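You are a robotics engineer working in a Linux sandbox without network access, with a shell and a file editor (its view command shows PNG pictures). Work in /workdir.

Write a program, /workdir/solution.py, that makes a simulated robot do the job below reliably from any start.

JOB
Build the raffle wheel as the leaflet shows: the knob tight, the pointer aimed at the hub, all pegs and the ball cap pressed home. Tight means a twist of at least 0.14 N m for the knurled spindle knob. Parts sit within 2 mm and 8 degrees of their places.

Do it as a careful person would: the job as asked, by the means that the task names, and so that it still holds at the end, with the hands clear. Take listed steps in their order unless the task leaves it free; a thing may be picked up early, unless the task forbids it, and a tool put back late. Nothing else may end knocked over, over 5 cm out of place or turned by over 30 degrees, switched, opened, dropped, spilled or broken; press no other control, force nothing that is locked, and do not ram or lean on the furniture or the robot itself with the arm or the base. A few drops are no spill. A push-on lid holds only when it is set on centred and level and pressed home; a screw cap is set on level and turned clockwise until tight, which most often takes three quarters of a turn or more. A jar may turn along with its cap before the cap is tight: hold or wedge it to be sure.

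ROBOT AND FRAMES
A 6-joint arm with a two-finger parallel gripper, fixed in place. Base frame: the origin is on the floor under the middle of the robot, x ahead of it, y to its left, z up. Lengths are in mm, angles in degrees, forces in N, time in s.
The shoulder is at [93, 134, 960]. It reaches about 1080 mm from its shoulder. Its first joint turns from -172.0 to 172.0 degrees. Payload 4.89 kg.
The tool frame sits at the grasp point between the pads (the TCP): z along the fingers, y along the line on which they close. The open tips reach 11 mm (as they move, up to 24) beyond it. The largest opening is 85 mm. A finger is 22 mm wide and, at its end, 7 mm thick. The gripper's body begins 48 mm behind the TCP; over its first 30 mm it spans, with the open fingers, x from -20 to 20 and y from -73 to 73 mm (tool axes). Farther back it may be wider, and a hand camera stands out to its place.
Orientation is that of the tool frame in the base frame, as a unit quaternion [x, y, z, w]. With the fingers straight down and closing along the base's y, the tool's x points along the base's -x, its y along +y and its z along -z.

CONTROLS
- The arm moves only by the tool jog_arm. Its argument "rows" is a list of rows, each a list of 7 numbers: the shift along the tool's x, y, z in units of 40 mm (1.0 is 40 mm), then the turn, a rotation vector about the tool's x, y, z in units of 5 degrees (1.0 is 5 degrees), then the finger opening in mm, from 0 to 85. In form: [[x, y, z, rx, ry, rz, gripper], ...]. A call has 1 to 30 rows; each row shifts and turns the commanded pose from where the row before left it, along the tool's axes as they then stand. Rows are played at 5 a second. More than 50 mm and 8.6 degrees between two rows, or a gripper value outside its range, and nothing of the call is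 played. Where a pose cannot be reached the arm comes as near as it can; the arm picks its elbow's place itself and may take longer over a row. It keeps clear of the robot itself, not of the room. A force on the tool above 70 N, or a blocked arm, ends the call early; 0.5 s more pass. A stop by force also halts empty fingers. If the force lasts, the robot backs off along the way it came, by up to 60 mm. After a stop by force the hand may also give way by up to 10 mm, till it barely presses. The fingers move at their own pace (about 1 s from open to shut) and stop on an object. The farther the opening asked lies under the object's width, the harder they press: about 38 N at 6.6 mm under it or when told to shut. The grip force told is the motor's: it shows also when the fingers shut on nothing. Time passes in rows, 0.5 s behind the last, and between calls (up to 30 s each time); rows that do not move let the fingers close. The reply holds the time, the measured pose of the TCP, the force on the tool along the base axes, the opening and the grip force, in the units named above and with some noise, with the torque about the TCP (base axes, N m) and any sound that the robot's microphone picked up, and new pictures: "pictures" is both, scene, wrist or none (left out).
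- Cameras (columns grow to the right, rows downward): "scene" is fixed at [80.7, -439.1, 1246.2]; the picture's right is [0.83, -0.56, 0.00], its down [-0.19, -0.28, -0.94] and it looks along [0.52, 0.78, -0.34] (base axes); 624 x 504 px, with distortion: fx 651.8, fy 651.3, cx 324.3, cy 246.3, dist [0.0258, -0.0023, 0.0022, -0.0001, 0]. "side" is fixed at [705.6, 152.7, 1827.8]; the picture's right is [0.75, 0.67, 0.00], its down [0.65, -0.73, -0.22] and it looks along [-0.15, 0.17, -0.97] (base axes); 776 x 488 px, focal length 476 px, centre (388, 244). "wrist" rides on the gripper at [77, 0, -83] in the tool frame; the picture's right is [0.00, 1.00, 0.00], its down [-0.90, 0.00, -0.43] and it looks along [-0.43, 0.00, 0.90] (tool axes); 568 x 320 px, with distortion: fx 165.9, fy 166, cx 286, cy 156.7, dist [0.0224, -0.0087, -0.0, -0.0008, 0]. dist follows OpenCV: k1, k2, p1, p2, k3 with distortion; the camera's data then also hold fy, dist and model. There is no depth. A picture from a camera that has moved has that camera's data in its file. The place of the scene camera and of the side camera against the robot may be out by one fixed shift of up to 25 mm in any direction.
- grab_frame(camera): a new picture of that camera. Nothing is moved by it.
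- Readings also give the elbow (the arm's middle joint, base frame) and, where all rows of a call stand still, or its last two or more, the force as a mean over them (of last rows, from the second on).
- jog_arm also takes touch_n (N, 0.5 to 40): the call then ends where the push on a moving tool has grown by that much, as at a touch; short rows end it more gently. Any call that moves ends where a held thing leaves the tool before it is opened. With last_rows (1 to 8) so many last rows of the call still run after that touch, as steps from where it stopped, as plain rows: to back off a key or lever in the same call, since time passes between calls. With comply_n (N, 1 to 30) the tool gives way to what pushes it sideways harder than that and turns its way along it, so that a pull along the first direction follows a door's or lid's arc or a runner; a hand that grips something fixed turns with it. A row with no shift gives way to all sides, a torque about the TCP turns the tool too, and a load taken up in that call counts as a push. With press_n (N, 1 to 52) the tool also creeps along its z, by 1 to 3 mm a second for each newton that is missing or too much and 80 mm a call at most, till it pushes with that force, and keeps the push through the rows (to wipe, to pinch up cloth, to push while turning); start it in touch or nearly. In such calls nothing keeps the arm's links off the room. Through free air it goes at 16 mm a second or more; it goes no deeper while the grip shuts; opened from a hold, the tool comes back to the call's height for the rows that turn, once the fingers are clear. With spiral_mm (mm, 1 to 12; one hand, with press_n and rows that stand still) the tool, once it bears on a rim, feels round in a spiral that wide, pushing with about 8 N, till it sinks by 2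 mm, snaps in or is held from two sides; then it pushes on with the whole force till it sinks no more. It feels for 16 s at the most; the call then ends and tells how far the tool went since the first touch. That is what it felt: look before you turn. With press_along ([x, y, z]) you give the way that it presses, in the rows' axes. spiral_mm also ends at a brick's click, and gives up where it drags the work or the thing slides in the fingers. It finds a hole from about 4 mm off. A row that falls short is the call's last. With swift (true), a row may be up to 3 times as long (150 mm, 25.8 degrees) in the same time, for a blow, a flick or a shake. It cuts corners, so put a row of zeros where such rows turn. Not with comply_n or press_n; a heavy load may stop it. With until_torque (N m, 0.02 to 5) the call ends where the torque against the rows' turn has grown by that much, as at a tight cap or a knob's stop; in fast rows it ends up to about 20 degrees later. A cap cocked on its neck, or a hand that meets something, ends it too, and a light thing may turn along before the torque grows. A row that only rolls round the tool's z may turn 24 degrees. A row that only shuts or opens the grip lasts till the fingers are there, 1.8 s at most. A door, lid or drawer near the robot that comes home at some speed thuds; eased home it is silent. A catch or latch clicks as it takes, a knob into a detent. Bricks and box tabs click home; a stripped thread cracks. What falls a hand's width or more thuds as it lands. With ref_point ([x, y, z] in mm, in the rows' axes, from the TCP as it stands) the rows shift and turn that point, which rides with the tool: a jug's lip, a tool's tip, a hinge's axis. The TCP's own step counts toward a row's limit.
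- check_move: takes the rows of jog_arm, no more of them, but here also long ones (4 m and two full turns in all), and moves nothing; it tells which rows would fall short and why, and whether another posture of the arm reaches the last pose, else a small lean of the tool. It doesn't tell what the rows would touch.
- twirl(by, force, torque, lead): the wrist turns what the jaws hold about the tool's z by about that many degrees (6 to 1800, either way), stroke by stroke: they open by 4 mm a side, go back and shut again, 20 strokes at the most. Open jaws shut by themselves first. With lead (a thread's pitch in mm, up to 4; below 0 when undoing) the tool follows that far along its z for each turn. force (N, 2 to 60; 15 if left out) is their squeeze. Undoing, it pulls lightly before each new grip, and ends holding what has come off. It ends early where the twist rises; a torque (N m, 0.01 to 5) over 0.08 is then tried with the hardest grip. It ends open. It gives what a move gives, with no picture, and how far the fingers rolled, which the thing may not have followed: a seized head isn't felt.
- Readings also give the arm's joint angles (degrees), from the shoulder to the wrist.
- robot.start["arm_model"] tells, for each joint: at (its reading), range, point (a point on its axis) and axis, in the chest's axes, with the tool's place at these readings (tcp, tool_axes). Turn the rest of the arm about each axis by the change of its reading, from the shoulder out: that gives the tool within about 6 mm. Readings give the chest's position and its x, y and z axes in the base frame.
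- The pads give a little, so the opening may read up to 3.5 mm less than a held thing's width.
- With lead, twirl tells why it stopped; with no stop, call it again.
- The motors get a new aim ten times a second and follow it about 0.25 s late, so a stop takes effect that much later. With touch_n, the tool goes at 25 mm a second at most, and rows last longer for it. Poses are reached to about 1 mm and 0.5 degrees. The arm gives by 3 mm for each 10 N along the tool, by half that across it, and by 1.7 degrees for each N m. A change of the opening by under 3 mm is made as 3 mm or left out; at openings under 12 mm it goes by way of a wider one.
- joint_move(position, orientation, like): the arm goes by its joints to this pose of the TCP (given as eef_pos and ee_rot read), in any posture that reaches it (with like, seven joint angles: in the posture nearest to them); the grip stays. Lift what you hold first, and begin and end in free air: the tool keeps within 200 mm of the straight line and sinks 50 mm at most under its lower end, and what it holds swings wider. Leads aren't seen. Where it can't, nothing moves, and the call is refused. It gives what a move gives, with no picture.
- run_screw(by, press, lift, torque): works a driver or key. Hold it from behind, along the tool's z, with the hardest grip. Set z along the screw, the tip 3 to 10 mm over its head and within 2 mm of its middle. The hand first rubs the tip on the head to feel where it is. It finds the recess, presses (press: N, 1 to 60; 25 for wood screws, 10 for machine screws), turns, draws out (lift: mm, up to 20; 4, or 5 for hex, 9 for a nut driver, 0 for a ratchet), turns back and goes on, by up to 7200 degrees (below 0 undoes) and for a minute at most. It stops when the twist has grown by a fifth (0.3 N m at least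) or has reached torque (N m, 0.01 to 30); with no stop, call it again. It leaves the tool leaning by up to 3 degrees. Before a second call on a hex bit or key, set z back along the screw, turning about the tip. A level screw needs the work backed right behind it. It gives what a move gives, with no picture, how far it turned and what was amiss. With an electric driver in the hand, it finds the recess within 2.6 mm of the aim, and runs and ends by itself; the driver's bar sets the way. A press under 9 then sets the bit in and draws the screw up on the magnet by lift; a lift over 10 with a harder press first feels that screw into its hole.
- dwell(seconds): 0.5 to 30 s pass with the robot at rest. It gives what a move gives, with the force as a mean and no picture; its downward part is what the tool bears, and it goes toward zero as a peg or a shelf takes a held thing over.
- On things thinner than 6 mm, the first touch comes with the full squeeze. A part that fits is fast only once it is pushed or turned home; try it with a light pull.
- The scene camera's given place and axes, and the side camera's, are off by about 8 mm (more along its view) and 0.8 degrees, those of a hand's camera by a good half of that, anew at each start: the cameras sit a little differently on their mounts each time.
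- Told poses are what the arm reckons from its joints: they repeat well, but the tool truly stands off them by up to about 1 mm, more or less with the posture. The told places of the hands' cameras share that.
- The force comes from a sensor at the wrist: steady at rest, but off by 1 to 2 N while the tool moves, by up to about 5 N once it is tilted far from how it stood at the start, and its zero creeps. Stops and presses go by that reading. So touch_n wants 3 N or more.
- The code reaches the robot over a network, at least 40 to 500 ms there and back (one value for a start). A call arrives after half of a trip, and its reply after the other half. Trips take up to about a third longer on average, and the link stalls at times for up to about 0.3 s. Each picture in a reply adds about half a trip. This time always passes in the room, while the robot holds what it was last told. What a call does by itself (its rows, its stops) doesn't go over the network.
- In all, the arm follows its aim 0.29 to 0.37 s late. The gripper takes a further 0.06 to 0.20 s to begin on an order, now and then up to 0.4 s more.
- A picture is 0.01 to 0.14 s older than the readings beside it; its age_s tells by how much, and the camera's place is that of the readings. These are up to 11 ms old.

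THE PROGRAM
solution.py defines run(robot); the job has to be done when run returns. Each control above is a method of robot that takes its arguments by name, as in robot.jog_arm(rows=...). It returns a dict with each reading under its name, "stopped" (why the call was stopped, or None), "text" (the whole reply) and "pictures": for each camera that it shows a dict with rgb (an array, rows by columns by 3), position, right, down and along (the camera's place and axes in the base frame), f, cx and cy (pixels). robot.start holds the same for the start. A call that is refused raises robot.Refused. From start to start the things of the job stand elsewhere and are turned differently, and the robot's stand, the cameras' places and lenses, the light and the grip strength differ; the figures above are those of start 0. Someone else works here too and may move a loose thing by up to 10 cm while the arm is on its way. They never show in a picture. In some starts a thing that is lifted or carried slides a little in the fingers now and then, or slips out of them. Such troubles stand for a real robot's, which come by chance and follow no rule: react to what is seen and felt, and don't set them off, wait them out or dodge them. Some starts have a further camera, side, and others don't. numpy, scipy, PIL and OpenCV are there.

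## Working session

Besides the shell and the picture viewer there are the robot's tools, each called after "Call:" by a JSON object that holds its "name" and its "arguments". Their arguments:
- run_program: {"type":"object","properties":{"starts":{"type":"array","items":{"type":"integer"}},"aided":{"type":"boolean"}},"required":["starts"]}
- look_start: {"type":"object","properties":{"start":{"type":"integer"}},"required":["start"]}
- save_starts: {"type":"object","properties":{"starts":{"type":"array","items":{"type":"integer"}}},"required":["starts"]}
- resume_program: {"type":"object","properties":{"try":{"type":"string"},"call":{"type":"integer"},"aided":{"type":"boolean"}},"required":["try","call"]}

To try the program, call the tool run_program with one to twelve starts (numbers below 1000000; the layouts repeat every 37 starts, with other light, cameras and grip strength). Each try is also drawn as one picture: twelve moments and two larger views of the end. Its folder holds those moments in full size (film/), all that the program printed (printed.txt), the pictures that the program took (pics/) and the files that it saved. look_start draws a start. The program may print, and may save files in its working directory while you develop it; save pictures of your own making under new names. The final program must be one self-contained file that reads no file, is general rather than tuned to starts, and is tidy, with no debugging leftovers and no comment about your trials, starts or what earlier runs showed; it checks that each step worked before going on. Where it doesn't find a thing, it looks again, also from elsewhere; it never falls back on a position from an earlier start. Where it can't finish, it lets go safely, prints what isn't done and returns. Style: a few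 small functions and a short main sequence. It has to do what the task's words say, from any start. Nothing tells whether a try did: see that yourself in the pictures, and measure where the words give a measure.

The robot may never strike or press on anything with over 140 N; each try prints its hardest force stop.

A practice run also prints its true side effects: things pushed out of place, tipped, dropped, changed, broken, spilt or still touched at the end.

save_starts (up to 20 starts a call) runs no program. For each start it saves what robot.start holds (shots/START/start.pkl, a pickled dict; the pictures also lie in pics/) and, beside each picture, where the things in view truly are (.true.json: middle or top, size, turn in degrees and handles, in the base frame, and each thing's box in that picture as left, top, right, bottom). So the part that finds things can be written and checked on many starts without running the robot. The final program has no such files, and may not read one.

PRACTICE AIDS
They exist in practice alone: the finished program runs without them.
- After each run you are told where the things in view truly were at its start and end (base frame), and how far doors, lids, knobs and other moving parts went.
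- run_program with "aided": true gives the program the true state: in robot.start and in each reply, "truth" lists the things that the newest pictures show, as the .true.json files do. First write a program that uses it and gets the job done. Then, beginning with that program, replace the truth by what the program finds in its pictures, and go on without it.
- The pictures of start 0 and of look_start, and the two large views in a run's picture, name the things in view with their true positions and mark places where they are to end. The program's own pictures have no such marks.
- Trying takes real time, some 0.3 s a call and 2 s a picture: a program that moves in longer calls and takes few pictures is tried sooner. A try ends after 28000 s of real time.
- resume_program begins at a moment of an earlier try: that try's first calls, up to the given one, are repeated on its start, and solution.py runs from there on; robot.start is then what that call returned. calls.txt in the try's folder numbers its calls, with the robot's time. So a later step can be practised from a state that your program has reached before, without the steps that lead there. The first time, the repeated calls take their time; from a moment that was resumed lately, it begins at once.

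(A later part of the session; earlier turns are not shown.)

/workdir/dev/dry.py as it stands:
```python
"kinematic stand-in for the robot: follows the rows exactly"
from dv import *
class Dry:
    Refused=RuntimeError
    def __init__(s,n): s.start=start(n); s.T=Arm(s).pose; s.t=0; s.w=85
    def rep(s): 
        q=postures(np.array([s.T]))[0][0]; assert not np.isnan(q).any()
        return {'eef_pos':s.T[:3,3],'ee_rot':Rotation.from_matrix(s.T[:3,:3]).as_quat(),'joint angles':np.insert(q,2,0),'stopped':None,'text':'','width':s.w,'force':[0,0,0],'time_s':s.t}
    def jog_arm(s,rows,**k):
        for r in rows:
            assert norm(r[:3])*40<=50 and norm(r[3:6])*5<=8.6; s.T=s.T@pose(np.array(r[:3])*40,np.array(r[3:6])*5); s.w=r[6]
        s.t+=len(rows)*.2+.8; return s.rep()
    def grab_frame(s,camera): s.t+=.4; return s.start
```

```bash
cd /workdir && cat src/h_plan.py src/i_handle.py src/j_main.py
```

```text
# ---------------------------------------------------------------- choosing a grip

SLACK = 12  # by how much the open fingers are wider than the part
CHANCE = np.random.default_rng(0)  # so that a second attempt differs from the first


def symmetry(kind):
    """The turns about its axis that leave a part as good as it was."""
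    return [level(yaw=yaw) for yaw in range(0, 360, {"pointer": 360, "pillar": 90, "wheel": 30}.get(kind, 15))]


def grasps(part, lean):
    """Tool poses that hold a part in the lowest corner of the pads."""
    along, room, width = GRIPS[part.kind]
    if part.lying:
        yaws, room = heading(part.pose[:, 2]) + np.array([0, 180]), min(room, width / 2 - 1.2)
    else:
        yaws = heading(part.pose[:, 0]) + np.arange(0, 360, {"pointer": 180, "pillar": 90}.get(part.kind, 15))
    sin, cos = abs(np.sin(np.radians(lean))), np.cos(np.radians(lean))
    inset = min(PAD, room / (2 * sin + 1e-9))
    in_pad = np.array([np.sign(lean) * (PAD - inset), 0, fingertip(width) - (room - inset * sin) / cos])
    return np.array([hand_pose(carry(part.pose, UP * along), yaw, lean) @ pose(-in_pad) for yaw in yaws])


def awkwardness(relief, kind, tools):
    """Besides being cramped, a tool pose is awkward when the camera gets a flat view of the fingertips."""
    cost, joints = relief.cost(tools, GRIPS[kind][2] + SLACK, 70)
    return cost + 60 * np.abs(tools[:, 2, 0] - 0.25) + CHANCE.uniform(0, 6, len(tools)), np.nan_to_num(joints)


def best_grip(arm, relief, part, goals, upright=False):
    """The cost, the tool's pose on the part and the goal's number for the easiest way to take it to a goal."""
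    options = [(np.inf, None, None)]
    for lean in [0] if upright else range(-45, 46, 15):
        tools = grasps(part, lean)
        costs, joints = awkwardness(relief, part.kind, tools)
        costs += 0.1 * np.abs(joints - arm.joints).max(1)
        for pick in np.argsort(costs)[:2]:
            if costs[pick] < min(option[0] for option in options):
                grip = inv(part.pose) @ tools[pick]
                totals, ends = awkwardness(relief, part.kind, goals @ grip)
                totals += costs[pick] + 0.1 * np.abs(ends - joints[pick]).max(1)
                options.append((totals.min(), grip, totals.argmin()))
    return min(options, key=lambda option: option[0])


def homes(bench, kind):
    """What a kind is fitted to, and the poses on that in which it is home."""
    if kind != "peg":
        return bench.one("base"), pose(SEATS[kind]) @ symmetry(kind)
    wheel = bench.one("wheel")
    seats = [pose(hole - 9 * UP) for hole in WHEEL_HOLES]
    empty = [seat for seat in seats if all(apart(peg.pose, wheel.pose @ seat) > 20 for peg in bench.all(kind) if peg.on is wheel)]
    return wheel, np.vstack([seat @ symmetry(kind) for seat in empty])


def best_stopover(arm, bench, part, goals):
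    """Grip and resting pose that bring a part to where it can be taken home; it rests where something lay before."""
    relief, options = bench.relief(without=part), [(np.inf, None, None)]
    for place, yaw in product([part.middle, *bench.vacated], range(0, 360, 45)):
        rest = level(place * (1, 1, 0), yaw) @ pose(-part.middle * (1, 1, 0)) @ part.pose
        resting = Thing(part.kind, raised(rest, bench.table - np.vstack(Thing(part.kind, rest).solids)[:, 2].min()))
        if not part.on and relief.depth(np.vstack(resting.solids), 12) < 1:
            cost, grip, _ = best_grip(arm, relief, part, resting.pose[None])
            if cost < min(option[0] for option in options):
                options.append((cost + best_grip(arm, relief, resting, goals, part.kind == "knob")[0], grip, resting.pose))
    return min(options, key=lambda option: option[0])


# ---------------------------------------------------------------- handling parts

def hide_others(bench, view, thing):
    """Masks what stands higher than a thing's foot and nearer to the camera, or on it."""
    eye = view.pose[:3, 3]
    for other in bench.things:
        if other.on is thing or other not in (thing, thing.on) and norm(other.middle - eye) < norm(thing.middle - eye):
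            for solid in other.solids:
                if solid[:, 2].max() > thing.solids[0][:, 2].max() - 3:
                    view.hide(solid)
    return view


def refresh(bench, views, thing, freedom=RESTING):
    """Measures a thing anew where it was last seen."""
    views = [hide_others(bench, view, thing) for view in views]
    found = max((fit(views, thing, reaches, freedom) for reaches in ((3, 2, 1.5, 1), (8, 5, 3, 2, 1))), key=lambda thing: thing.score)
    dbg("  refresh", thing.kind, found.score, found.middle - thing.middle, turn_between(thing.pose, found.pose))
    if found.score < 0.4:
        raise Setback(f"the {thing.kind} is not where it was")
    bench.move(thing, found.pose @ inv(thing.pose))


def lower(arm, tool, force=5, stride=2.5):
    """Goes to a pose, ending early at a touch; returns how far above the pose the tool is."""
    arm.follow([tool], stride, touch_n=force)
    return arm.pose[2, 3] - tool[2, 3]


def reach_for(arm, bench, part, grip):
    """Brings the open fingers round a part, measuring its place twice on the way down."""
    arm.opening, views = GRIPS[part.kind][2] + SLACK, []
    turns = part.lying or part.kind in ("wheel", "pillar", "pointer")
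    for height in (70, 30):
        travel(arm, bench, raised(part.pose @ grip, height), settle=0 if views else 6)
        views.append(arm.look())
        refresh(bench, views, part, RESTING[:5] + (20 if turns else 0.01,))
    tool = part.pose @ grip
    if not arm.follow([raised(tool, 25), raised(tool, 6)], 5, touch_n=6) or lower(arm, tool, stride=1.6) > 2:
        raise Setback(f"the fingers met something on their way to the {part.kind}")


def holding(arm):
    return arm.held is not None and abs(arm.reply["width"] - GRIPS[arm.held.kind][2]) < 4


def pick_up(arm, bench, part, grip):
    reach_for(arm, bench, part, grip)
    arm.fingers(0)
    arm.held = Thing(part.kind, inv(arm.pose) @ part.pose)
    arm.held.pose[1, 3] = 0
    arm.taken_from = part.pose
    dbg("  grip", arm.reply["width"], arm.reply["force"], (arm.pose - part.pose @ grip)[:3, 3])
    if not holding(arm):
        raise Setback(f"the {part.kind} was not gripped")
    bench.things.remove(part)
    if not part.on and part.middle[2] < bench.table + 18:
        bench.vacated.append(part.middle)
    if not arm.shift(UP * 16, stride=6) or not holding(arm):
        raise Setback(f"the {part.kind} did not come along")


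def look_past_load(arm):
    """Measures how the part sits in the fingers, and returns the picture with the part masked."""
    view, expected = arm.look(), Thing(arm.held.kind, arm.pose @ arm.held.pose)
    found = fit([view], expected, (4, 2.5, 1.5, 1), (0.6, 0.6, 0.6, 0.3, 0.3, 0.3), masked=expected.kind == "wheel")
    dbg("  in hand", found.score, (found.pose - expected.pose)[:3, 3] @ arm.pose[:3, :3], turn_between(expected.pose, found.pose))
    if not holding(arm):
        raise Setback(f"the {arm.held.kind} slipped out")
    if found.score > 0.4:
        arm.held.pose = inv(arm.pose) @ found.pose
    for solid in found.solids:
        view.hide(solid)
    return view


def vantage(arm, bench, tool, point):
    """The pose nearest to a tool pose from which neither hand nor load hides a point."""
    view = look_past_load(arm)
    tools = np.array([pose(shift) @ tool for radius in (0, 15, 30, 50, 100, 150, 200) for shift in circle(radius, 0)[::1 + radius // 25]])
    hidden = [1 - sample(view.clear, view.project(carry(arm.pose @ inv(other), point + circle(9, 0)))).mean() for other in tools]
    cost = bench.relief(wary=True).cost(tools, arm.reply["width"], 10, arm.held)[0]
    return tools[np.argmin(cost + 1000 * np.array(hidden) + [apart(tool, other) for other in tools])]


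def let_go(arm):
    arm.fingers(min(arm.reply["width"] + SLACK, 85))
    arm.held = None
    arm.shift(UP * 8, UP * 30, stride=12)


def put_down(arm, bench, rest):
    tool = rest @ inv(arm.held.pose)
    travel(arm, bench, raised(tool, 20), settle=6)
    lower(arm, raised(tool, 14))
    lower(arm, raised(tool, -0.5), stride=2)
    bench.things.append(Thing(arm.held.kind, rest))
    let_go(arm)


def slides_on(arm, tool):
    """Lowers a loose part; the knob only goes as far as the thread lets it."""
    return lower(arm, raised(tool, -1), 8 if arm.held.kind == "wheel" else 5) < (10.5 if arm.held.kind == "knob" else 3)


def snaps_in(arm, tool):
    """Presses a peg or the cap, harder if it has gone in part of the way."""
    arm.heard = ""
    for force in (18, 38):
        short = lower(arm, raised(tool, -20), force, 1.5) - 20
        dbg("   press", force, short, arm.heard, arm.reply["force"])
        if "snap" in arm.heard or short > 4.5:
            break
    return "snap" in arm.heard


def feel_home(arm, tool):
    """Takes the part down to its place; where it catches, it is lifted and tried a little to each side."""
    attempt, step = (snaps_in, 1.4) if arm.held.kind in ("peg", "cap") else (slides_on, 0.7)
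    ahead = heading(tool[:, 1]) + 90
    for distance, angle in [(0, 0), *product((step, 2 * step), (0, 180, 60, 240, 120, 300))]:
        aim = pose(carry(level(yaw=ahead + angle), (distance, 0, 0))) @ tool
        height = arm.pose[2, 3] - aim[2, 3]
        arm.follow([raised(arm.pose, 5), raised(aim, height + 6), raised(aim, height + 4)] if distance else [raised(aim, height - 2)])
        done = attempt(arm, aim)
        dbg("   try", distance, angle, done, (arm.pose - aim)[:3, 3], arm.reply["force"])
        if not holding(arm):
            raise Setback(f"the {arm.held.kind} slipped out")
        if done:
            return
    raise Setback(f"the {arm.held.kind} did not go home")


def tighten(arm):
    for _ in range(6):
        arm.reply = arm.robot.twirl(by=720, force=15, torque=0.2, lead=1.25)
        dbg("   twirl", arm.reply["stopped"], arm.pose[:3, 3])
        if "torque asked" in str(arm.reply["stopped"]):
            return
    raise Setback("the knob did not get tight")


def build_in(arm, bench, holder, seat):
    """Carries the held part over its seat, measures the seat, and fits the part."""
    kind = arm.held.kind
    entry = 9 if kind == "peg" else (68 if seat[0, 3] else 80) - seat[2, 3]  # how far up it first meets its seat
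    home = holder.pose @ seat
    above = raised(home @ inv(arm.held.pose), bench.table + 94 - home[2, 3])
    travel(arm, bench, vantage(arm, bench, above, home[:3, 3] + UP * entry), settle=6)
    refresh(bench, [look_past_load(arm)], holder, (20, 20, 0.5, 0.3, 0.3, 20) if kind == "peg" else RESTING)
    travel(arm, bench, raised(holder.pose @ seat @ inv(arm.held.pose), entry + 6), settle=6)
    view = look_past_load(arm)
    if kind == "peg":
        refresh(bench, [view], holder, (20, 20, 0.5, 0.3, 0.3, 20))
    feel_home(arm, holder.pose @ seat @ inv(arm.held.pose))
    if kind == "knob":
        tighten(arm)
    bench.things.append(Thing(kind, holder.pose @ seat, on=holder))
    let_go(arm)


def advance(arm, bench, kind):
    """Builds in one part of a kind, or lays it where it can be gripped for that. Lying pegs get the easiest holes."""
    holder, seats = homes(bench, kind)
    loose = sorted((part for part in bench.all(kind) if not part.built_in), key=lambda part: (not part.lying, -part.score))
    for part in loose:
        cost, grip, number = best_grip(arm, bench.relief(without=part), part, holder.pose @ seats, kind == "knob")
        dbg(kind, part.middle, "cost", cost)
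        if cost < np.inf:
            pick_up(arm, bench, part, grip)
            return build_in(arm, bench, holder, seats[number])
        cost, grip, rest = best_stopover(arm, bench, part, holder.pose @ seats)
        dbg(" stopover", cost)
        if cost < np.inf:
            pick_up(arm, bench, part, grip)
            return put_down(arm, bench, rest)
    raise Setback(f"the {kind} cannot be gripped" if loose else f"no {kind} was found")


# ---------------------------------------------------------------- the job

def steps_left(bench):
    built = [thing.kind for thing in bench.things if thing.built_in]
    return [kind for number, kind in enumerate(ORDER) if ORDER[:number].count(kind) >= built.count(kind)]


def free_hand(arm, bench):
    """Lays down what the hand holds, and rises."""
    try:
        if holding(arm):
            return put_down(arm, bench, arm.taken_from)
    except Setback as setback:
        print(f"Could not lay the part down: {setback}")
    let_go(arm)


def run(robot):
    arm, bench = Arm(robot), Bench()
    setbacks, surveyed = 0, False
    while steps_left(bench) and setbacks < 6:
        try:
            if not arm.errors.any():
                get_bearings(arm, bench, setbacks)
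            if not surveyed:
                survey(arm, bench, setbacks)
                surveyed = True
            advance(arm, bench, steps_left(bench)[0])
        except (Setback, robot.Refused) as setback:
            print(f"Setback: {setback}")
            dbg("SETBACK", setback)
            setbacks, surveyed = setbacks + 1, False
            free_hand(arm, bench)
    arm.shift(UP * 60)
    print(f"Not done: {', '.join(steps_left(bench))}" if steps_left(bench) else "The raffle wheel is built.")
```

```bash
cd /workdir && cat dev/rec.py dev/dv.py dev/dryjob.py dev/sol.py; cat /tmp/t5.py
```

```text
_run = run


def run(robot):
    import pickle, traceback, sys, time

    class Rec:
        def __init__(s):
            s.n = -1; s.t = 0; s.f = open('rec.pkl', 'wb'); s.start = robot.start; s.Refused = robot.Refused
            s.put('start', {}, robot.start)

        def put(s, name, k, r):
            s.n += 1; s.t = r.get('time_s', s.t); r = dict(r); r['pictures'] = {c: {**p, 'rgb': cv2.imencode('.png', p['rgb'])[1]} for c, p in (r.get('pictures') or {}).items()}
            pickle.dump((name, k, r, [f.name for f in traceback.extract_stack()[-9:-2]]), s.f); s.f.flush()

        def __getattr__(s, name):
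            def call(**k):
                r = getattr(robot, name)(**k); s.put(name, k, r); return r
            return call
    global dbg
    log = open('dbg.txt', 'w'); R = Rec()
    np.set_printoptions(suppress=True, precision=2, linewidth=200, legacy='1.25')
    def dbg(*a): print(f'[{R.n} {R.t:.0f}]', *[round(x, 2) if isinstance(x, float) else x for x in a], file=log, flush=True)
    try:
        _run(R)
    except Exception:
        traceback.print_exc(file=sys.stdout)
    print('cpu', round(time.process_time()))


def dbg_bench(arm, bench, count=[0]):
    import pickle
    data = (arm.errors, bench.table, bench.leaflet, [(t.kind, t.pose, t.score, t.on and t.on.kind) for t in bench.things])
    pickle.dump(data, open(f'bench{count[0] or ""}.pkl', 'wb')); count[0] += 1
import sys,pickle,glob,json; sys.path.insert(0,'/workdir/dev')
from sol import *
import sol
from mont import mont
np.set_printoptions(suppress=True,linewidth=200,precision=2)
class Fake:
    def __init__(s,start): s.start=start
def mkview(pic,reply,errors=np.zeros(10)):
    a=Arm(Fake(reply)); a.errors=np.array(errors,float); v=View(pic,a); v.tool=a.pose; return v
def start(n): return pickle.load(open(f'/workdir/shots/{n}/start.pkl','rb'))
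def truth(n):
    out={}
    for f in glob.glob(f'/workdir/shots/{n%37}/pics/*.true.json'):
        for t in json.load(open(f))['things']: out[(t['name'],tuple(t['centre']))]=t
    return list(out.values())
def rec(run,n):
    f=open(f'/workdir/runs/{run:03d}_start{n}/rec.pkl','rb'); out=[]
    while True:
        try: e=pickle.load(f)
        except Exception: return out
        for p in e[2]['pictures'].values(): p['rgb']=cv2.imdecode(p['rgb'],1)
        out.append(e)
def startno(run): return int(glob.glob(f'/workdir/runs/{run:03d}_*')[0].split('start')[-1])
def show(v,things=(),box=None,k=2,mask=True,pad=12):
    pts=[v.project(outline(v,t)[0]) for t in things]
    if box=='auto':
        uv=np.vstack(pts); c=(uv.min(0)+uv.max(0))/2; r=(uv.max(0)-uv.min(0)).max()/2+pad; box=[*(c-r),*(c+r)]; k=k/(2*r)
    if box is None: box=[0,0,*v.rgb.shape[1::-1]]
    im=v.rgb[...,::-1].copy()
    if mask: im[...,0]+=(1-v.clear)*60
    M=np.array([[k,0,-box[0]*k],[0,k,-box[1]*k]],float)
    im=cv2.warpAffine(im,M,(int(round((box[2]-box[0])*k)),int(round((box[3]-box[1])*k))),flags=cv2.INTER_CUBIC).clip(0,255).astype(np.uint8)
    for t,uv in zip(things,pts):
        uv=(uv-box[:2])*k
        for p in uv.clip(-9,9999): cv2.circle(im,tuple(np.round(p).astype(int).tolist()),1 if k>3 else 0,(255,255,0),-1)
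        if len(uv): cv2.putText(im,f'{t.kind[:3]}{t.score*100:.0f}',tuple(uv.max(0).clip(-99,9999).astype(int).tolist()),0,.4,(255,0,0),1)
    return im
S11=(3,8,11,12,15,18,20,21,24,30,33,36)
def views11(n):
    E,z=pickle.load(open('/workdir/dev/cal11.pkl','rb'))[n]; L=rec(11,n); V=[]
    for i,e in enumerate(L):
        if e[0]=='grab_frame': V.append(mkview(e[2]['pictures']['wrist'],L[i-1][2],E)); V[-1].truth=e[2]['truth']
    return V,z+.5
KIND={'raffle wheel base':'base','brass thrust collar':'collar','number wheel':'wheel','blue fibre washer':'washer','green pillar':'pillar','brass pointer':'pointer','knurled spindle knob':'knob','wheel peg':'peg'}
def true_thing(t,dz=0):
    k=KIND.get(t['name'],'cap'); c=np.array(t['centre'],float); T=level([*c[:2],t['foot_top_z'][0]+dz],t['yaw'])
    if k=='base': T=T@pose((-25,0,0))
    if k=='pointer': T=T@pose((11.5,0,0))
    if k=='peg' and t['tilt']>45: T=T@pose((16.5,0,6),(0,-90,0))
    return Thing(k,T)
def load(run,n):
    E,z,leaf,things=pickle.load(open(f'/workdir/runs/{run:03d}_start{n}/bench.pkl','rb')); L=rec(run,n); V=[]; last=L[0][2]
    for i,e in enumerate(L):
        if e[0]=='grab_frame': v=mkview(e[2]['pictures']['wrist'],last,E); v.truth=e[2].get('truth'); v.stack=e[3]; v.i=i; V.append(v)
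        else: last=e[2]
    return V,z,leaf,[Thing(*t[:2]) for t in things]
"plans the whole job on recorded benches, with vision and contact stubbed"
import sys,time; sys.path.insert(0,'/workdir/dev')
from dry import *
def stub():
    def look(arm):
        p=dict(arm.robot.start['pictures']['wrist']); M=arm.pose@inv(Arm(arm.robot).pose)
        for k in ('right','down','along'): p[k]=M[:3,:3]@p[k]
        p['position']=carry(M,p['position']); arm.robot.t+=.4; return View(p,arm)
    Arm.look=look; sol.refresh=lambda *a:None; sol.holding=lambda arm:arm.held is not None; sol.tighten=lambda arm:None
    sol.fit=lambda views,thing,*a,**k:thing
    sol.feel_home=lambda arm,tool:arm.follow([tool],2.5)
    pu=sol.pick_up
    def pick(arm,bench,part,grip):
        t=part.pose@grip; log.append(f"{part.kind[:3]}{'L' if part.lying else ''}{-np.degrees(np.arcsin(t[2,0])):.0f}"); pu(arm,bench,part,grip)
    sol.pick_up=pick
    sol.dbg=lambda *a: log.append(f"{'S' if a[0]==' stopover' else ''}({a[-1]:.0f})") if a[0]==' stopover' or a[0] in GRIPS else None
log=[]
def job(n,b):
    r=Dry(n%37); arm=Arm(r); log.clear(); t0=time.time()
    try:
        for _ in range(40):
            if steps_left(b): advance(arm,b,steps_left(b)[0])
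    except Setback as e: log.append(f'SETBACK {e}')
    print(n,f't={r.t:.0f} cpu={time.time()-t0:.0f}',' '.join(log).replace(') ',')'),flush=True)
def bench(run,n,k=''):
    E,z,leaf,T=pickle.load(open(f'/workdir/runs/{run:03d}_start{n}/bench{k}.pkl','rb')); b=Bench(); b.table=z; b.leaflet=leaf
    b.things=[Thing(*t) for t in T]
    for t in b.things: t.on=t.on and b.one(t.on)
    return b
if __name__=='__main__':
    stub()
    if len(sys.argv)==1:
        for n,b in pickle.load(open('/tmp/b.pkl','rb')).items(): job(n,b)
    for a in sys.argv[1:]:
        for d in sorted(glob.glob(f'/workdir/runs/{a}/bench.pkl')):
            run,n=d.split('/')[-2].split('_start'); job(int(n),bench(int(run),int(n)))
"""Builds the raffle wheel: collar, wheel, washer, knob, twelve pegs, pillar, pointer and ball cap.

Things are found by their colour and measured by fitting their outlines to the hand camera's pictures.
Lengths are in mm, angles in degrees and forces in N; a pose is a 4 x 4 matrix in the base frame.
"""
from dataclasses import dataclass, replace
from itertools import combinations, product

import cv2
import numpy as np
from numpy.linalg import inv, norm
from scipy.optimize import least_squares
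from scipy.spatial.transform import Rotation


class Setback(Exception):
    """An attempt did not work; the step may be tried again."""


# ---------------------------------------------------------------- geometry

UP = np.array([0.0, 0.0, 1.0])


def pose(place=(0, 0, 0), turn=(0, 0, 0)):
    """The pose at a place, turned by a rotation vector."""
    result = np.eye(4)
    result[:3, :3] = cv2.Rodrigues(np.radians(np.array(turn, float)))[0]
    result[:3, 3] = place
    return result


def level(place=(0, 0, 0), yaw=0):
    return pose(place, UP * yaw)


def hand_pose(place, yaw, lean):
    """Fingers down, then leaning towards the heading yaw; a lean below zero raises the camera."""
    return level(place, yaw) @ pose(turn=(0, 180 - lean, 0))


def raised(frame, height):
    return pose(UP * height) @ frame


def carry(frame, points):
    return np.asarray(points) @ frame[:3, :3].T + frame[:3, 3]


def unit(vector):
    return vector / (norm(vector, axis=-1, keepdims=True) + 1e-9)


def heading(vector):
    return np.degrees(np.arctan2(vector[1], vector[0]))


def wrap(angle, period=360):
    return (angle + period / 2) % period - period / 2


def turn_between(first, second):
    return Rotation.from_matrix(first[:3, :3].T @ second[:3, :3]).as_rotvec(degrees=True)


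def apart(first, second):
    """The level distance between two poses."""
    return norm(first[:2, 3] - second[:2, 3])


def circle(radius, z, x=0, y=0):
    angle = np.linspace(0, 2 * np.pi, 21 + int(radius))
    return np.column_stack([x + radius * np.cos(angle), y + radius * np.sin(angle), z + 0 * angle])


def square(half_x, half_y, z, x=0):
    return np.array([[x + i * half_x, j * half_y, z] for i, j in ((1, 1), (-1, 1), (-1, -1), (1, -1), (1, 1))], float)


def lathe(*profile):
    return np.vstack([circle(radius, z) for radius, z in profile])


def block(half_x, half_y, bottom, top, x=0):
    return np.vstack([square(half_x, half_y, bottom, x), square(half_x, half_y, top, x)])


# ---------------------------------------------------------------- the kit

# A thing's frame lies at its foot, on its bore, with z up as it is built in. The base's x runs from spindle to post.
BASE_TOP, DISC_TOP, POST_X = 20.4, 11.5, 150
WHEEL_HOLES = np.array([carry(level(yaw=15 + 30 * k), (98, 0, DISC_TOP)) for k in range(12)])
RACK_HOLES = np.array([(x, y, 15) for x in (-69, -23, 23, 69) for y in (-46, 0, 46)], float)
ORDER = ["collar", "wheel", "washer", "knob"] + 12 * ["peg"] + ["pillar", "pointer", "cap"]
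SEATS = {"collar": (0, 0, 20.4), "wheel": (0, 0, 30.4), "washer": (0, 0, 62.4), "knob": (0, 0, 68),
         "pillar": (POST_X, 0, 20.4), "pointer": (POST_X, 0, 50.4), "cap": (POST_X, 0, 60.4)}
GRIPS = {  # how high on its axis a part is held, how far below that the fingers may reach, and its width there
    "collar": (7, 5.6, 32), "wheel": (24, 10.5, 40), "washer": (4, 2.8, 30), "knob": (11.5, 7, 30),
    "peg": (28, 12, 12), "pillar": (21, 9, 26), "pointer": (7, 5.6, 26), "cap": (14, 8, 18),
}

SOLIDS = {  # convex pieces
    "base": [block(155, 125, 0, BASE_TOP, 25), lathe((5, 20), (5, 67)), lathe((4, 67), (4, 79), (3, 80)),
             block(4.8, 4.8, 20, 60, POST_X), lathe((3.6, 60), (3.6, 68)) + (POST_X, 0, 0)],
    "rack": [block(88, 65, 0, 15)],
    "collar": [lathe((16, 0), (16, 10))],
    "wheel": [lathe((110, 0), (110, DISC_TOP)), lathe((20, DISC_TOP), (20, 32))],
    "washer": [lathe((15, 0), (15, 5))],
    "knob": [lathe((9, 0), (9, 6.5)), lathe((15, 6.5), (15, 16.5), (8, 19.2), (1, 20))],
    "peg": [lathe((2.7, 0), (2.7, 9)), lathe((6, 9), (6, 32.4), (5.4, 33))],
    "pillar": [block(13, 13, 0, 30)],
    "pointer": [block(13, 13, 0, 10), np.vstack([block(0, 9.5, 0, 10, -13), block(0, 3.5, 0, 10, -36)]),
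                block(11.5, 1.2, 0, 10, -47.5)],
    "cap": [lathe((7.5, 0), (7.5, 9)), lathe(*[(9 * np.cos(a), 14 + 9 * np.sin(a)) for a in np.linspace(-0.6, 1.5, 9)])],
}
MARKS = {  # lines on upper faces
    "base": [],
    "rack": [circle(3.6, z, x, y) for x, y, z in RACK_HOLES],
    "collar": [circle(6, 10)],
    "wheel": [circle(2.75, z, x, y) for x, y, z in WHEEL_HOLES]
             + [hole * [(0.35, 0.35, 1), (0.94, 0.94, 1)] for hole in WHEEL_HOLES],
    "washer": [circle(5.4, 5)],
    "pillar": [square(5.5, 5.5, 30)],
    "pointer": [square(5.5, 5.5, 10)],
}


@dataclass(eq=False)
class Thing:
    kind: str
    pose: np.ndarray
    score: float = 0.0
    on: object = None  # the Thing that it is fitted to

    @property
    def solids(self):
        sunk = self.kind == "peg" and self.on is not None
        return [carry(self.pose, solid) for solid in SOLIDS[self.kind][sunk:]]

    @property
    def lying(self):
        return abs(self.pose[2, 2]) < 0.7

    @property
    def built_in(self):
        return self.on is not None and self.on.kind != "rack"

    @property
    def middle(self):
        points = np.vstack(SOLIDS[self.kind])
        return carry(self.pose, (points.min(0) + points.max(0)) / 2)


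# ---------------------------------------------------------------- the arm

SHOULDER = np.array([60.0, 0.0, 960.0])  # on the first joint's axis
UPPER_ARM, FOREARM, SIDESTEP, WRIST, HAND = 425.0, 392.0, 134.0, 100.0, 242.1
JOINT_RANGE = np.array([[-166, -10, 10, -60, 20, -167], [166, 108, 160, 268, 160, 167]])
PAD = 11  # half a finger's width


def forward(joints):
    q1, q2, q3, q4, q5, q6 = np.radians(joints)
    out, side = np.array([np.cos(q1), np.sin(q1), 0]), np.array([-np.sin(q1), np.cos(q1), 0])
    upper, fore, link = (np.sin(a) * out + np.cos(a) * UP for a in (q2, q2 + q3, q2 + q3 - q4 + np.pi / 2))
    z = np.sin(q5) * np.cross(side, link) + np.cos(q5) * side
    x = np.sin(q6) * np.cross(link, z) - np.cos(q6) * link
    place = SHOULDER + UPPER_ARM * upper + FOREARM * fore + SIDESTEP * side + WRIST * link + HAND * z
    return np.vstack([np.column_stack([x, np.cross(z, x), z, place]), (0, 0, 0, 1)])


def postures(tools):
    """For an array of tool poses: the joint angles (nan where out of reach) and points along wrist and forearm."""
    x, z = tools[:, :3, 0], tools[:, :3, 2]
    wrist = tools[:, :3, 3] - HAND * z - SHOULDER
    with np.errstate(invalid="ignore"):
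        q1 = np.arctan2(wrist[:, 1], wrist[:, 0]) - np.arcsin(SIDESTEP / norm(wrist[:, :2], axis=1))
        out = np.column_stack([np.cos(q1), np.sin(q1), 0 * q1])
        side = np.cross(UP, out)
        pitch = np.arctan2(-(z * out).sum(1), -z[:, 2])
        link = np.cos(pitch)[:, None] * out - np.sin(pitch)[:, None] * UP
        end = wrist - WRIST * link - SIDESTEP * side
        q3 = np.arccos(((end ** 2).sum(1) - UPPER_ARM ** 2 - FOREARM ** 2) / (2 * UPPER_ARM * FOREARM))
    q2 = np.arctan2((end * out).sum(1), end[:, 2]) - np.arctan2(FOREARM * np.sin(q3), UPPER_ARM + FOREARM * np.cos(q3))
    q6 = np.arctan2((x * np.cross(link, z)).sum(1), -(x * link).sum(1))
    joints = np.degrees(np.column_stack([q1, q2, q3, q2 + q3 - pitch, np.arccos((z * side).sum(1)), q6]))
    within = ((joints > JOINT_RANGE[0]) & (joints < JOINT_RANGE[1])).all(1) & ((wrist * out).sum(1) > 120)
    joints[~within] = np.nan
    elbow = UPPER_ARM * (np.sin(q2)[:, None] * out + np.cos(q2)[:, None] * UP)
    links = [wrist + 60 * z, wrist - 20 * z, wrist - WRIST * link, end + 60 * side, end, 0.7 * end + 0.3 * elbow]
    return joints, np.nan_to_num(np.stack(links, 1)) + SHOULDER


def fingertip(opening):
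    """How far the fingers reach beyond the grasp point."""
    return np.interp(opening, (14, 30, 45, 60, 85), (24.5, 24.0, 22.2, 18.8, 11.3))


def hand_boxes(opening):
    """Fingers, body and camera as (x, y, z) ranges in the tool frame."""
    gap, tip = opening / 2, fingertip(opening)
    finger = [((-PAD, PAD), (gap, gap + 7.5), (tip - 38, tip)), ((-14, 14), (gap + 2, gap + 15), (tip - 45, tip - 19)),
              ((-20, 20), (gap + 2, gap + 30), (tip - 62, tip - 42)), ((-20, 20), (4 + gap / 2, 62 + gap / 4), (-78, tip - 62))]
    mirrored = [(x, (-y[1], -y[0]), z) for x, y, z in finger]
    body = [((-40, 40), (-42, 42), (-150, -72)), ((-60, -35), (-30, 30), (-120, -70)), ((40, 101), (-19, 19), (-113, -75))]
    return finger + mirrored + body
< truncated lines 335-929 >
...m, bench, attempt)
    locate_all(bench, views, LARGE)
    base, wheel, rack = map(bench.one, LARGE)
    row = heading(rack.middle - base.middle) + 25 * attempt
    for thing, radius, angles in ((rack, 150, (-144, -72, 0, 72, 144)), (base, 190, (90, 230, 290))):
        views += [look_at(arm, bench, carry(level(thing.middle, row + angle), (radius, 0, 0))) for angle in angles]
    close = views_round(arm, bench, base.middle, 3)
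    locate_all(bench, close, ["base", "wheel"] if wheel.on else ["base"])
    views += close
    bench.things = [thing for thing in bench.things if thing.kind in LARGE or thing.on is base]
    bench.things += standing_pegs(views, rack, RACK_HOLES) + (standing_pegs(views, wheel, WHEEL_HOLES) if wheel.on else [])
    note_loose_parts(bench, views)
    dbg_bench(arm, bench)


# ---------------------------------------------------------------- choosing a grip

SLACK = 12  # by how much the open fingers are wider than the part
CHANCE = np.random.default_rng(0)  # so that a second attempt differs from the first


def symmetry(kind):
    """The turns about its axis that leave a part as good as it was."""
    return [level(yaw=yaw) for yaw in range(0, 360, {"pointer": 360, "pillar": 90, "wheel": 30}.get(kind, 15))]


def grasps(part, lean):
    """Tool poses that hold a part in the lowest corner of the pads."""
    along, room, width = GRIPS[part.kind]
    if part.lying:
        yaws, room = heading(part.pose[:, 2]) + np.array([0, 180]), min(room, width / 2 - 1.2)
    else:
        yaws = heading(part.pose[:, 0]) + np.arange(0, 360, {"pointer": 180, "pillar": 90}.get(part.kind, 15))
    sin, cos = abs(np.sin(np.radians(lean))), np.cos(np.radians(lean))
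    inset = min(PAD, room / (2 * sin + 1e-9))
    in_pad = np.array([np.sign(lean) * (PAD - inset), 0, fingertip(width) - (room - inset * sin) / cos])
    return np.array([hand_pose(carry(part.pose, UP * along), yaw, lean) @ pose(-in_pad) for yaw in yaws])


def awkwardness(relief, kind, tools):
    """Besides being cramped, a tool pose is awkward when the camera gets a flat view of the fingertips."""
    cost, joints = relief.cost(tools, GRIPS[kind][2] + SLACK, 70)
    return cost + 60 * np.abs(tools[:, 2, 0] - 0.25) + CHANCE.uniform(0, 6, len(tools)), np.nan_to_num(joints)


def best_grip(arm, relief, part, goals, upright=False):
    """The cost, the tool's pose on the part and the goal's number for the easiest way to take it to a goal."""
    options = [(np.inf, None, None)]
    for lean in [0] if upright else range(-45, 46, 15):
        tools = grasps(part, lean)
        costs, joints = awkwardness(relief, part.kind, tools)
        costs += 0.1 * np.abs(joints - arm.joints).max(1)
        for pick in np.argsort(costs)[:2]:
            if costs[pick] < min(option[0] for option in options):
                grip = inv(part.pose) @ tools[pick]
                totals, ends = awkwardness(relief, part.kind, goals @ grip)
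                totals += costs[pick] + 0.1 * np.abs(ends - joints[pick]).max(1)
                options.append((totals.min(), grip, totals.argmin()))
    return min(options, key=lambda option: option[0])


def homes(bench, kind):
    """What a kind is fitted to, and the poses on that in which it is home."""
    if kind != "peg":
        return bench.one("base"), pose(SEATS[kind]) @ symmetry(kind)
    wheel = bench.one("wheel")
    seats = [pose(hole - 9 * UP) for hole in WHEEL_HOLES]
    empty = [seat for seat in seats if all(apart(peg.pose, wheel.pose @ seat) > 20 for peg in bench.all(kind) if peg.on is wheel)]
    return wheel, np.vstack([seat @ symmetry(kind) for seat in empty])


def best_stopover(arm, bench, part, goals):
    """Grip and resting pose that bring a part to where it can be taken home; it rests where something lay before."""
    relief, options = bench.relief(without=part), [(np.inf, None, None)]
    for place, yaw in product([part.middle, *bench.vacated], range(0, 360, 45)):
        rest = level(place * (1, 1, 0), yaw) @ pose(-part.middle * (1, 1, 0)) @ part.pose
        resting = Thing(part.kind, raised(rest, bench.table - np.vstack(Thing(part.kind, rest).solids)[:, 2].min()))
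        if not part.on and relief.depth(np.vstack(resting.solids), 12) < 1:
            cost, grip, _ = best_grip(arm, relief, part, resting.pose[None])
            if cost < min(option[0] for option in options):
                options.append((cost + best_grip(arm, relief, resting, goals, part.kind == "knob")[0], grip, resting.pose))
    return min(options, key=lambda option: option[0])


# ---------------------------------------------------------------- handling parts

def hide_others(bench, view, thing):
    """Masks what stands higher than a thing's foot and nearer to the camera, or on it."""
    eye = view.pose[:3, 3]
    for other in bench.things:
        if other.on is thing or other not in (thing, thing.on) and norm(other.middle - eye) < norm(thing.middle - eye):
            for solid in other.solids:
                if solid[:, 2].max() > thing.solids[0][:, 2].max() - 3:
                    view.hide(solid)
    return view


def refresh(bench, views, thing, freedom=RESTING):
    """Measures a thing anew where it was last seen."""
    views = [hide_others(bench, view, thing) for view in views]
    found = max((fit(views, thing, reaches, freedom) for reaches in ((3, 2, 1.5, 1), (8, 5, 3, 2, 1))), key=lambda thing: thing.score)
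    dbg("  refresh", thing.kind, found.score, found.middle - thing.middle, turn_between(thing.pose, found.pose))
    if found.score < 0.4:
        raise Setback(f"the {thing.kind} is not where it was")
    bench.move(thing, found.pose @ inv(thing.pose))


def lower(arm, tool, force=5, stride=2.5):
    """Goes to a pose, ending early at a touch; returns how far above the pose the tool is."""
    arm.follow([tool], stride, touch_n=force)
    return arm.pose[2, 3] - tool[2, 3]


def reach_for(arm, bench, part, grip):
    """Brings the open fingers round a part, measuring its place twice on the way down."""
    arm.opening, views = GRIPS[part.kind][2] + SLACK, []
    turns = part.lying or part.kind in ("wheel", "pillar", "pointer")
    for height in (70, 30):
        travel(arm, bench, raised(part.pose @ grip, height), settle=0 if views else 6)
        views.append(arm.look())
        refresh(bench, views, part, RESTING[:5] + (20 if turns else 0.01,))
    tool = part.pose @ grip
    if not arm.follow([raised(tool, 25), raised(tool, 6)], 5, touch_n=6) or lower(arm, tool, stride=1.6) > 2:
        raise Setback(f"the fingers met something on their way to the {part.kind}")


def holding(arm):
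    return arm.held is not None and abs(arm.reply["width"] - GRIPS[arm.held.kind][2]) < 4


def pick_up(arm, bench, part, grip):
    reach_for(arm, bench, part, grip)
    arm.fingers(0)
    arm.held = Thing(part.kind, inv(arm.pose) @ part.pose)
    arm.held.pose[1, 3] = 0
    arm.taken_from = part.pose
    dbg("  grip", arm.reply["width"], arm.reply["force"], (arm.pose - part.pose @ grip)[:3, 3])
    if not holding(arm):
        raise Setback(f"the {part.kind} was not gripped")
    bench.things.remove(part)
    if not part.on and part.middle[2] < bench.table + 18:
        bench.vacated.append(part.middle)
    if not arm.shift(UP * 16, stride=6) or not holding(arm):
        raise Setback(f"the {part.kind} did not come along")


def look_past_load(arm):
    """Measures how the part sits in the fingers, and returns the picture with the part masked."""
    view, expected = arm.look(), Thing(arm.held.kind, arm.pose @ arm.held.pose)
    found = fit([view], expected, (4, 2.5, 1.5, 1), (0.6, 0.6, 0.6, 0.3, 0.3, 0.3), masked=expected.kind == "wheel")
    dbg("  in hand", found.score, (found.pose - expected.pose)[:3, 3] @ arm.pose[:3, :3], turn_between(expected.pose, found.pose))
    if not holding(arm):
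        raise Setback(f"the {arm.held.kind} slipped out")
    if found.score > 0.4:
        arm.held.pose = inv(arm.pose) @ found.pose
    for solid in found.solids:
        view.hide(solid)
    return view


def vantage(arm, bench, tool, point):
    """The pose nearest to a tool pose from which neither hand nor load hides a point."""
    view = look_past_load(arm)
    tools = np.array([pose(shift) @ tool for radius in (0, 15, 30, 50, 100, 150, 200) for shift in circle(radius, 0)[::1 + radius // 25]])
    hidden = [1 - sample(view.clear, view.project(carry(arm.pose @ inv(other), point + circle(9, 0)))).mean() for other in tools]
    cost = bench.relief(wary=True).cost(tools, arm.reply["width"], 10, arm.held)[0]
    return tools[np.argmin(cost + 1000 * np.array(hidden) + [apart(tool, other) for other in tools])]


def let_go(arm):
    arm.fingers(min(arm.reply["width"] + SLACK, 85))
    arm.held = None
    arm.shift(UP * 8, UP * 30, stride=12)


def put_down(arm, bench, rest):
    tool = rest @ inv(arm.held.pose)
    travel(arm, bench, raised(tool, 20), settle=6)
    lower(arm, raised(tool, 14))
    lower(arm, raised(tool, -0.5), stride=2)
    bench.things.append(Thing(arm.held.kind, rest))
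    let_go(arm)


def slides_on(arm, tool):
    """Lowers a loose part; the knob only goes as far as the thread lets it."""
    return lower(arm, raised(tool, -1), 8 if arm.held.kind == "wheel" else 5) < (10.5 if arm.held.kind == "knob" else 3)


def snaps_in(arm, tool):
    """Presses a peg or the cap, harder if it has gone in part of the way."""
    arm.heard = ""
    for force in (18, 38):
        short = lower(arm, raised(tool, -20), force, 1.5) - 20
        dbg("   press", force, short, arm.heard, arm.reply["force"])
        if "snap" in arm.heard or short > 4.5:
            break
    return "snap" in arm.heard


def feel_home(arm, tool):
    """Takes the part down to its place; where it catches, it is lifted and tried a little to each side."""
    attempt, step = (snaps_in, 1.4) if arm.held.kind in ("peg", "cap") else (slides_on, 0.7)
    ahead = heading(tool[:, 1]) + 90
    for distance, angle in [(0, 0), *product((step, 2 * step), (0, 180, 60, 240, 120, 300))]:
        aim = pose(carry(level(yaw=ahead + angle), (distance, 0, 0))) @ tool
        height = arm.pose[2, 3] - aim[2, 3]
        arm.follow([raised(arm.pose, 5), raised(aim, height + 6), raised(aim, height + 4)] if distance else [raised(aim, height - 2)])
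        done = attempt(arm, aim)
        dbg("   try", distance, angle, done, (arm.pose - aim)[:3, 3], arm.reply["force"])
        if not holding(arm):
            raise Setback(f"the {arm.held.kind} slipped out")
        if done:
            return
    raise Setback(f"the {arm.held.kind} did not go home")


def tighten(arm):
    for _ in range(6):
        arm.reply = arm.robot.twirl(by=720, force=15, torque=0.2, lead=1.25)
        dbg("   twirl", arm.reply["stopped"], arm.pose[:3, 3])
        if "torque asked" in str(arm.reply["stopped"]):
            return
    raise Setback("the knob did not get tight")


def build_in(arm, bench, holder, seat):
    """Carries the held part over its seat, measures the seat, and fits the part."""
    kind = arm.held.kind
    entry = 9 if kind == "peg" else (68 if seat[0, 3] else 80) - seat[2, 3]  # how far up it first meets its seat
    home = holder.pose @ seat
    above = raised(home @ inv(arm.held.pose), bench.table + 94 - home[2, 3])
    travel(arm, bench, vantage(arm, bench, above, home[:3, 3] + UP * entry), settle=6)
    refresh(bench, [look_past_load(arm)], holder, (20, 20, 0.5, 0.3, 0.3, 20) if kind == "peg" else RESTING)
    travel(arm, bench, raised(holder.pose @ seat @ inv(arm.held.pose), entry + 6), settle=6)
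    view = look_past_load(arm)
    if kind == "peg":
        refresh(bench, [view], holder, (20, 20, 0.5, 0.3, 0.3, 20))
    feel_home(arm, holder.pose @ seat @ inv(arm.held.pose))
    if kind == "knob":
        tighten(arm)
    bench.things.append(Thing(kind, holder.pose @ seat, on=holder))
    let_go(arm)


def advance(arm, bench, kind):
    """Builds in one part of a kind, or lays it where it can be gripped for that. Lying pegs get the easiest holes."""
    holder, seats = homes(bench, kind)
    loose = sorted((part for part in bench.all(kind) if not part.built_in), key=lambda part: (not part.lying, -part.score))
    for part in loose:
        cost, grip, number = best_grip(arm, bench.relief(without=part), part, holder.pose @ seats, kind == "knob")
        dbg(kind, part.middle, "cost", cost)
        if cost < np.inf:
            pick_up(arm, bench, part, grip)
            return build_in(arm, bench, holder, seats[number])
        cost, grip, rest = best_stopover(arm, bench, part, holder.pose @ seats)
        dbg(" stopover", cost)
        if cost < np.inf:
            pick_up(arm, bench, part, grip)
            return put_down(arm, bench, rest)
    raise Setback(f"the {kind} cannot be gripped" if loose else f"no {kind} was found")


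# ---------------------------------------------------------------- the job

def steps_left(bench):
    built = [thing.kind for thing in bench.things if thing.built_in]
    return [kind for number, kind in enumerate(ORDER) if ORDER[:number].count(kind) >= built.count(kind)]


def free_hand(arm, bench):
    """Lays down what the hand holds, and rises."""
    try:
        if holding(arm):
            return put_down(arm, bench, arm.taken_from)
    except Setback as setback:
        print(f"Could not lay the part down: {setback}")
    let_go(arm)


def run(robot):
    arm, bench = Arm(robot), Bench()
    setbacks, surveyed = 0, False
    while steps_left(bench) and setbacks < 6:
        try:
            if not arm.errors.any():
                get_bearings(arm, bench, setbacks)
            if not surveyed:
                survey(arm, bench, setbacks)
                surveyed = True
            advance(arm, bench, steps_left(bench)[0])
        except (Setback, robot.Refused) as setback:
            print(f"Setback: {setback}")
            dbg("SETBACK", setback)
            setbacks, surveyed = setbacks + 1, False
            free_hand(arm, bench)
    arm.shift(UP * 60)
    print(f"Not done: {', '.join(steps_left(bench))}" if steps_left(bench) else "The raffle wheel is built.")


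def dbg(*a): pass
dbg_bench = dbg
import sys,time; sys.path.insert(0,'dev')
from dv import *
ims=[]
for n,b in pickle.load(open('/tmp/b.pkl','rb')).items():
    for p in b.things:
        if p.kind in LARGE: continue
        R=b.relief(without=p)
        if all(R.cost(grasps(p,l),GRIPS[p.kind][2]+12,70)[0].min()>50 for l in range(-45,46,15)):
            im=np.full((360,360,3),255,np.uint8); f=lambda s:cv2.convexHull(((s-p.middle)[:,:2]*3+180).astype(np.int32))
            for t in b.things:
                for s in t.solids: cv2.polylines(im,[f(s)],1,(0,0,0))
            T=grasps(p,0)[0]
            for box in hand_boxes(GRIPS[p.kind][2]+5)[:8]:
                if box[2][1]>0: cv2.polylines(im,[f(carry(T,list(product(*box))))],1,(0,0,255))
            cv2.putText(im,f'{n} {p.middle[:2].round()}',(5,15),0,.5,(255,0,0)); ims.append(im)
mont(ims,5,'/tmp/a.png',.8)
```

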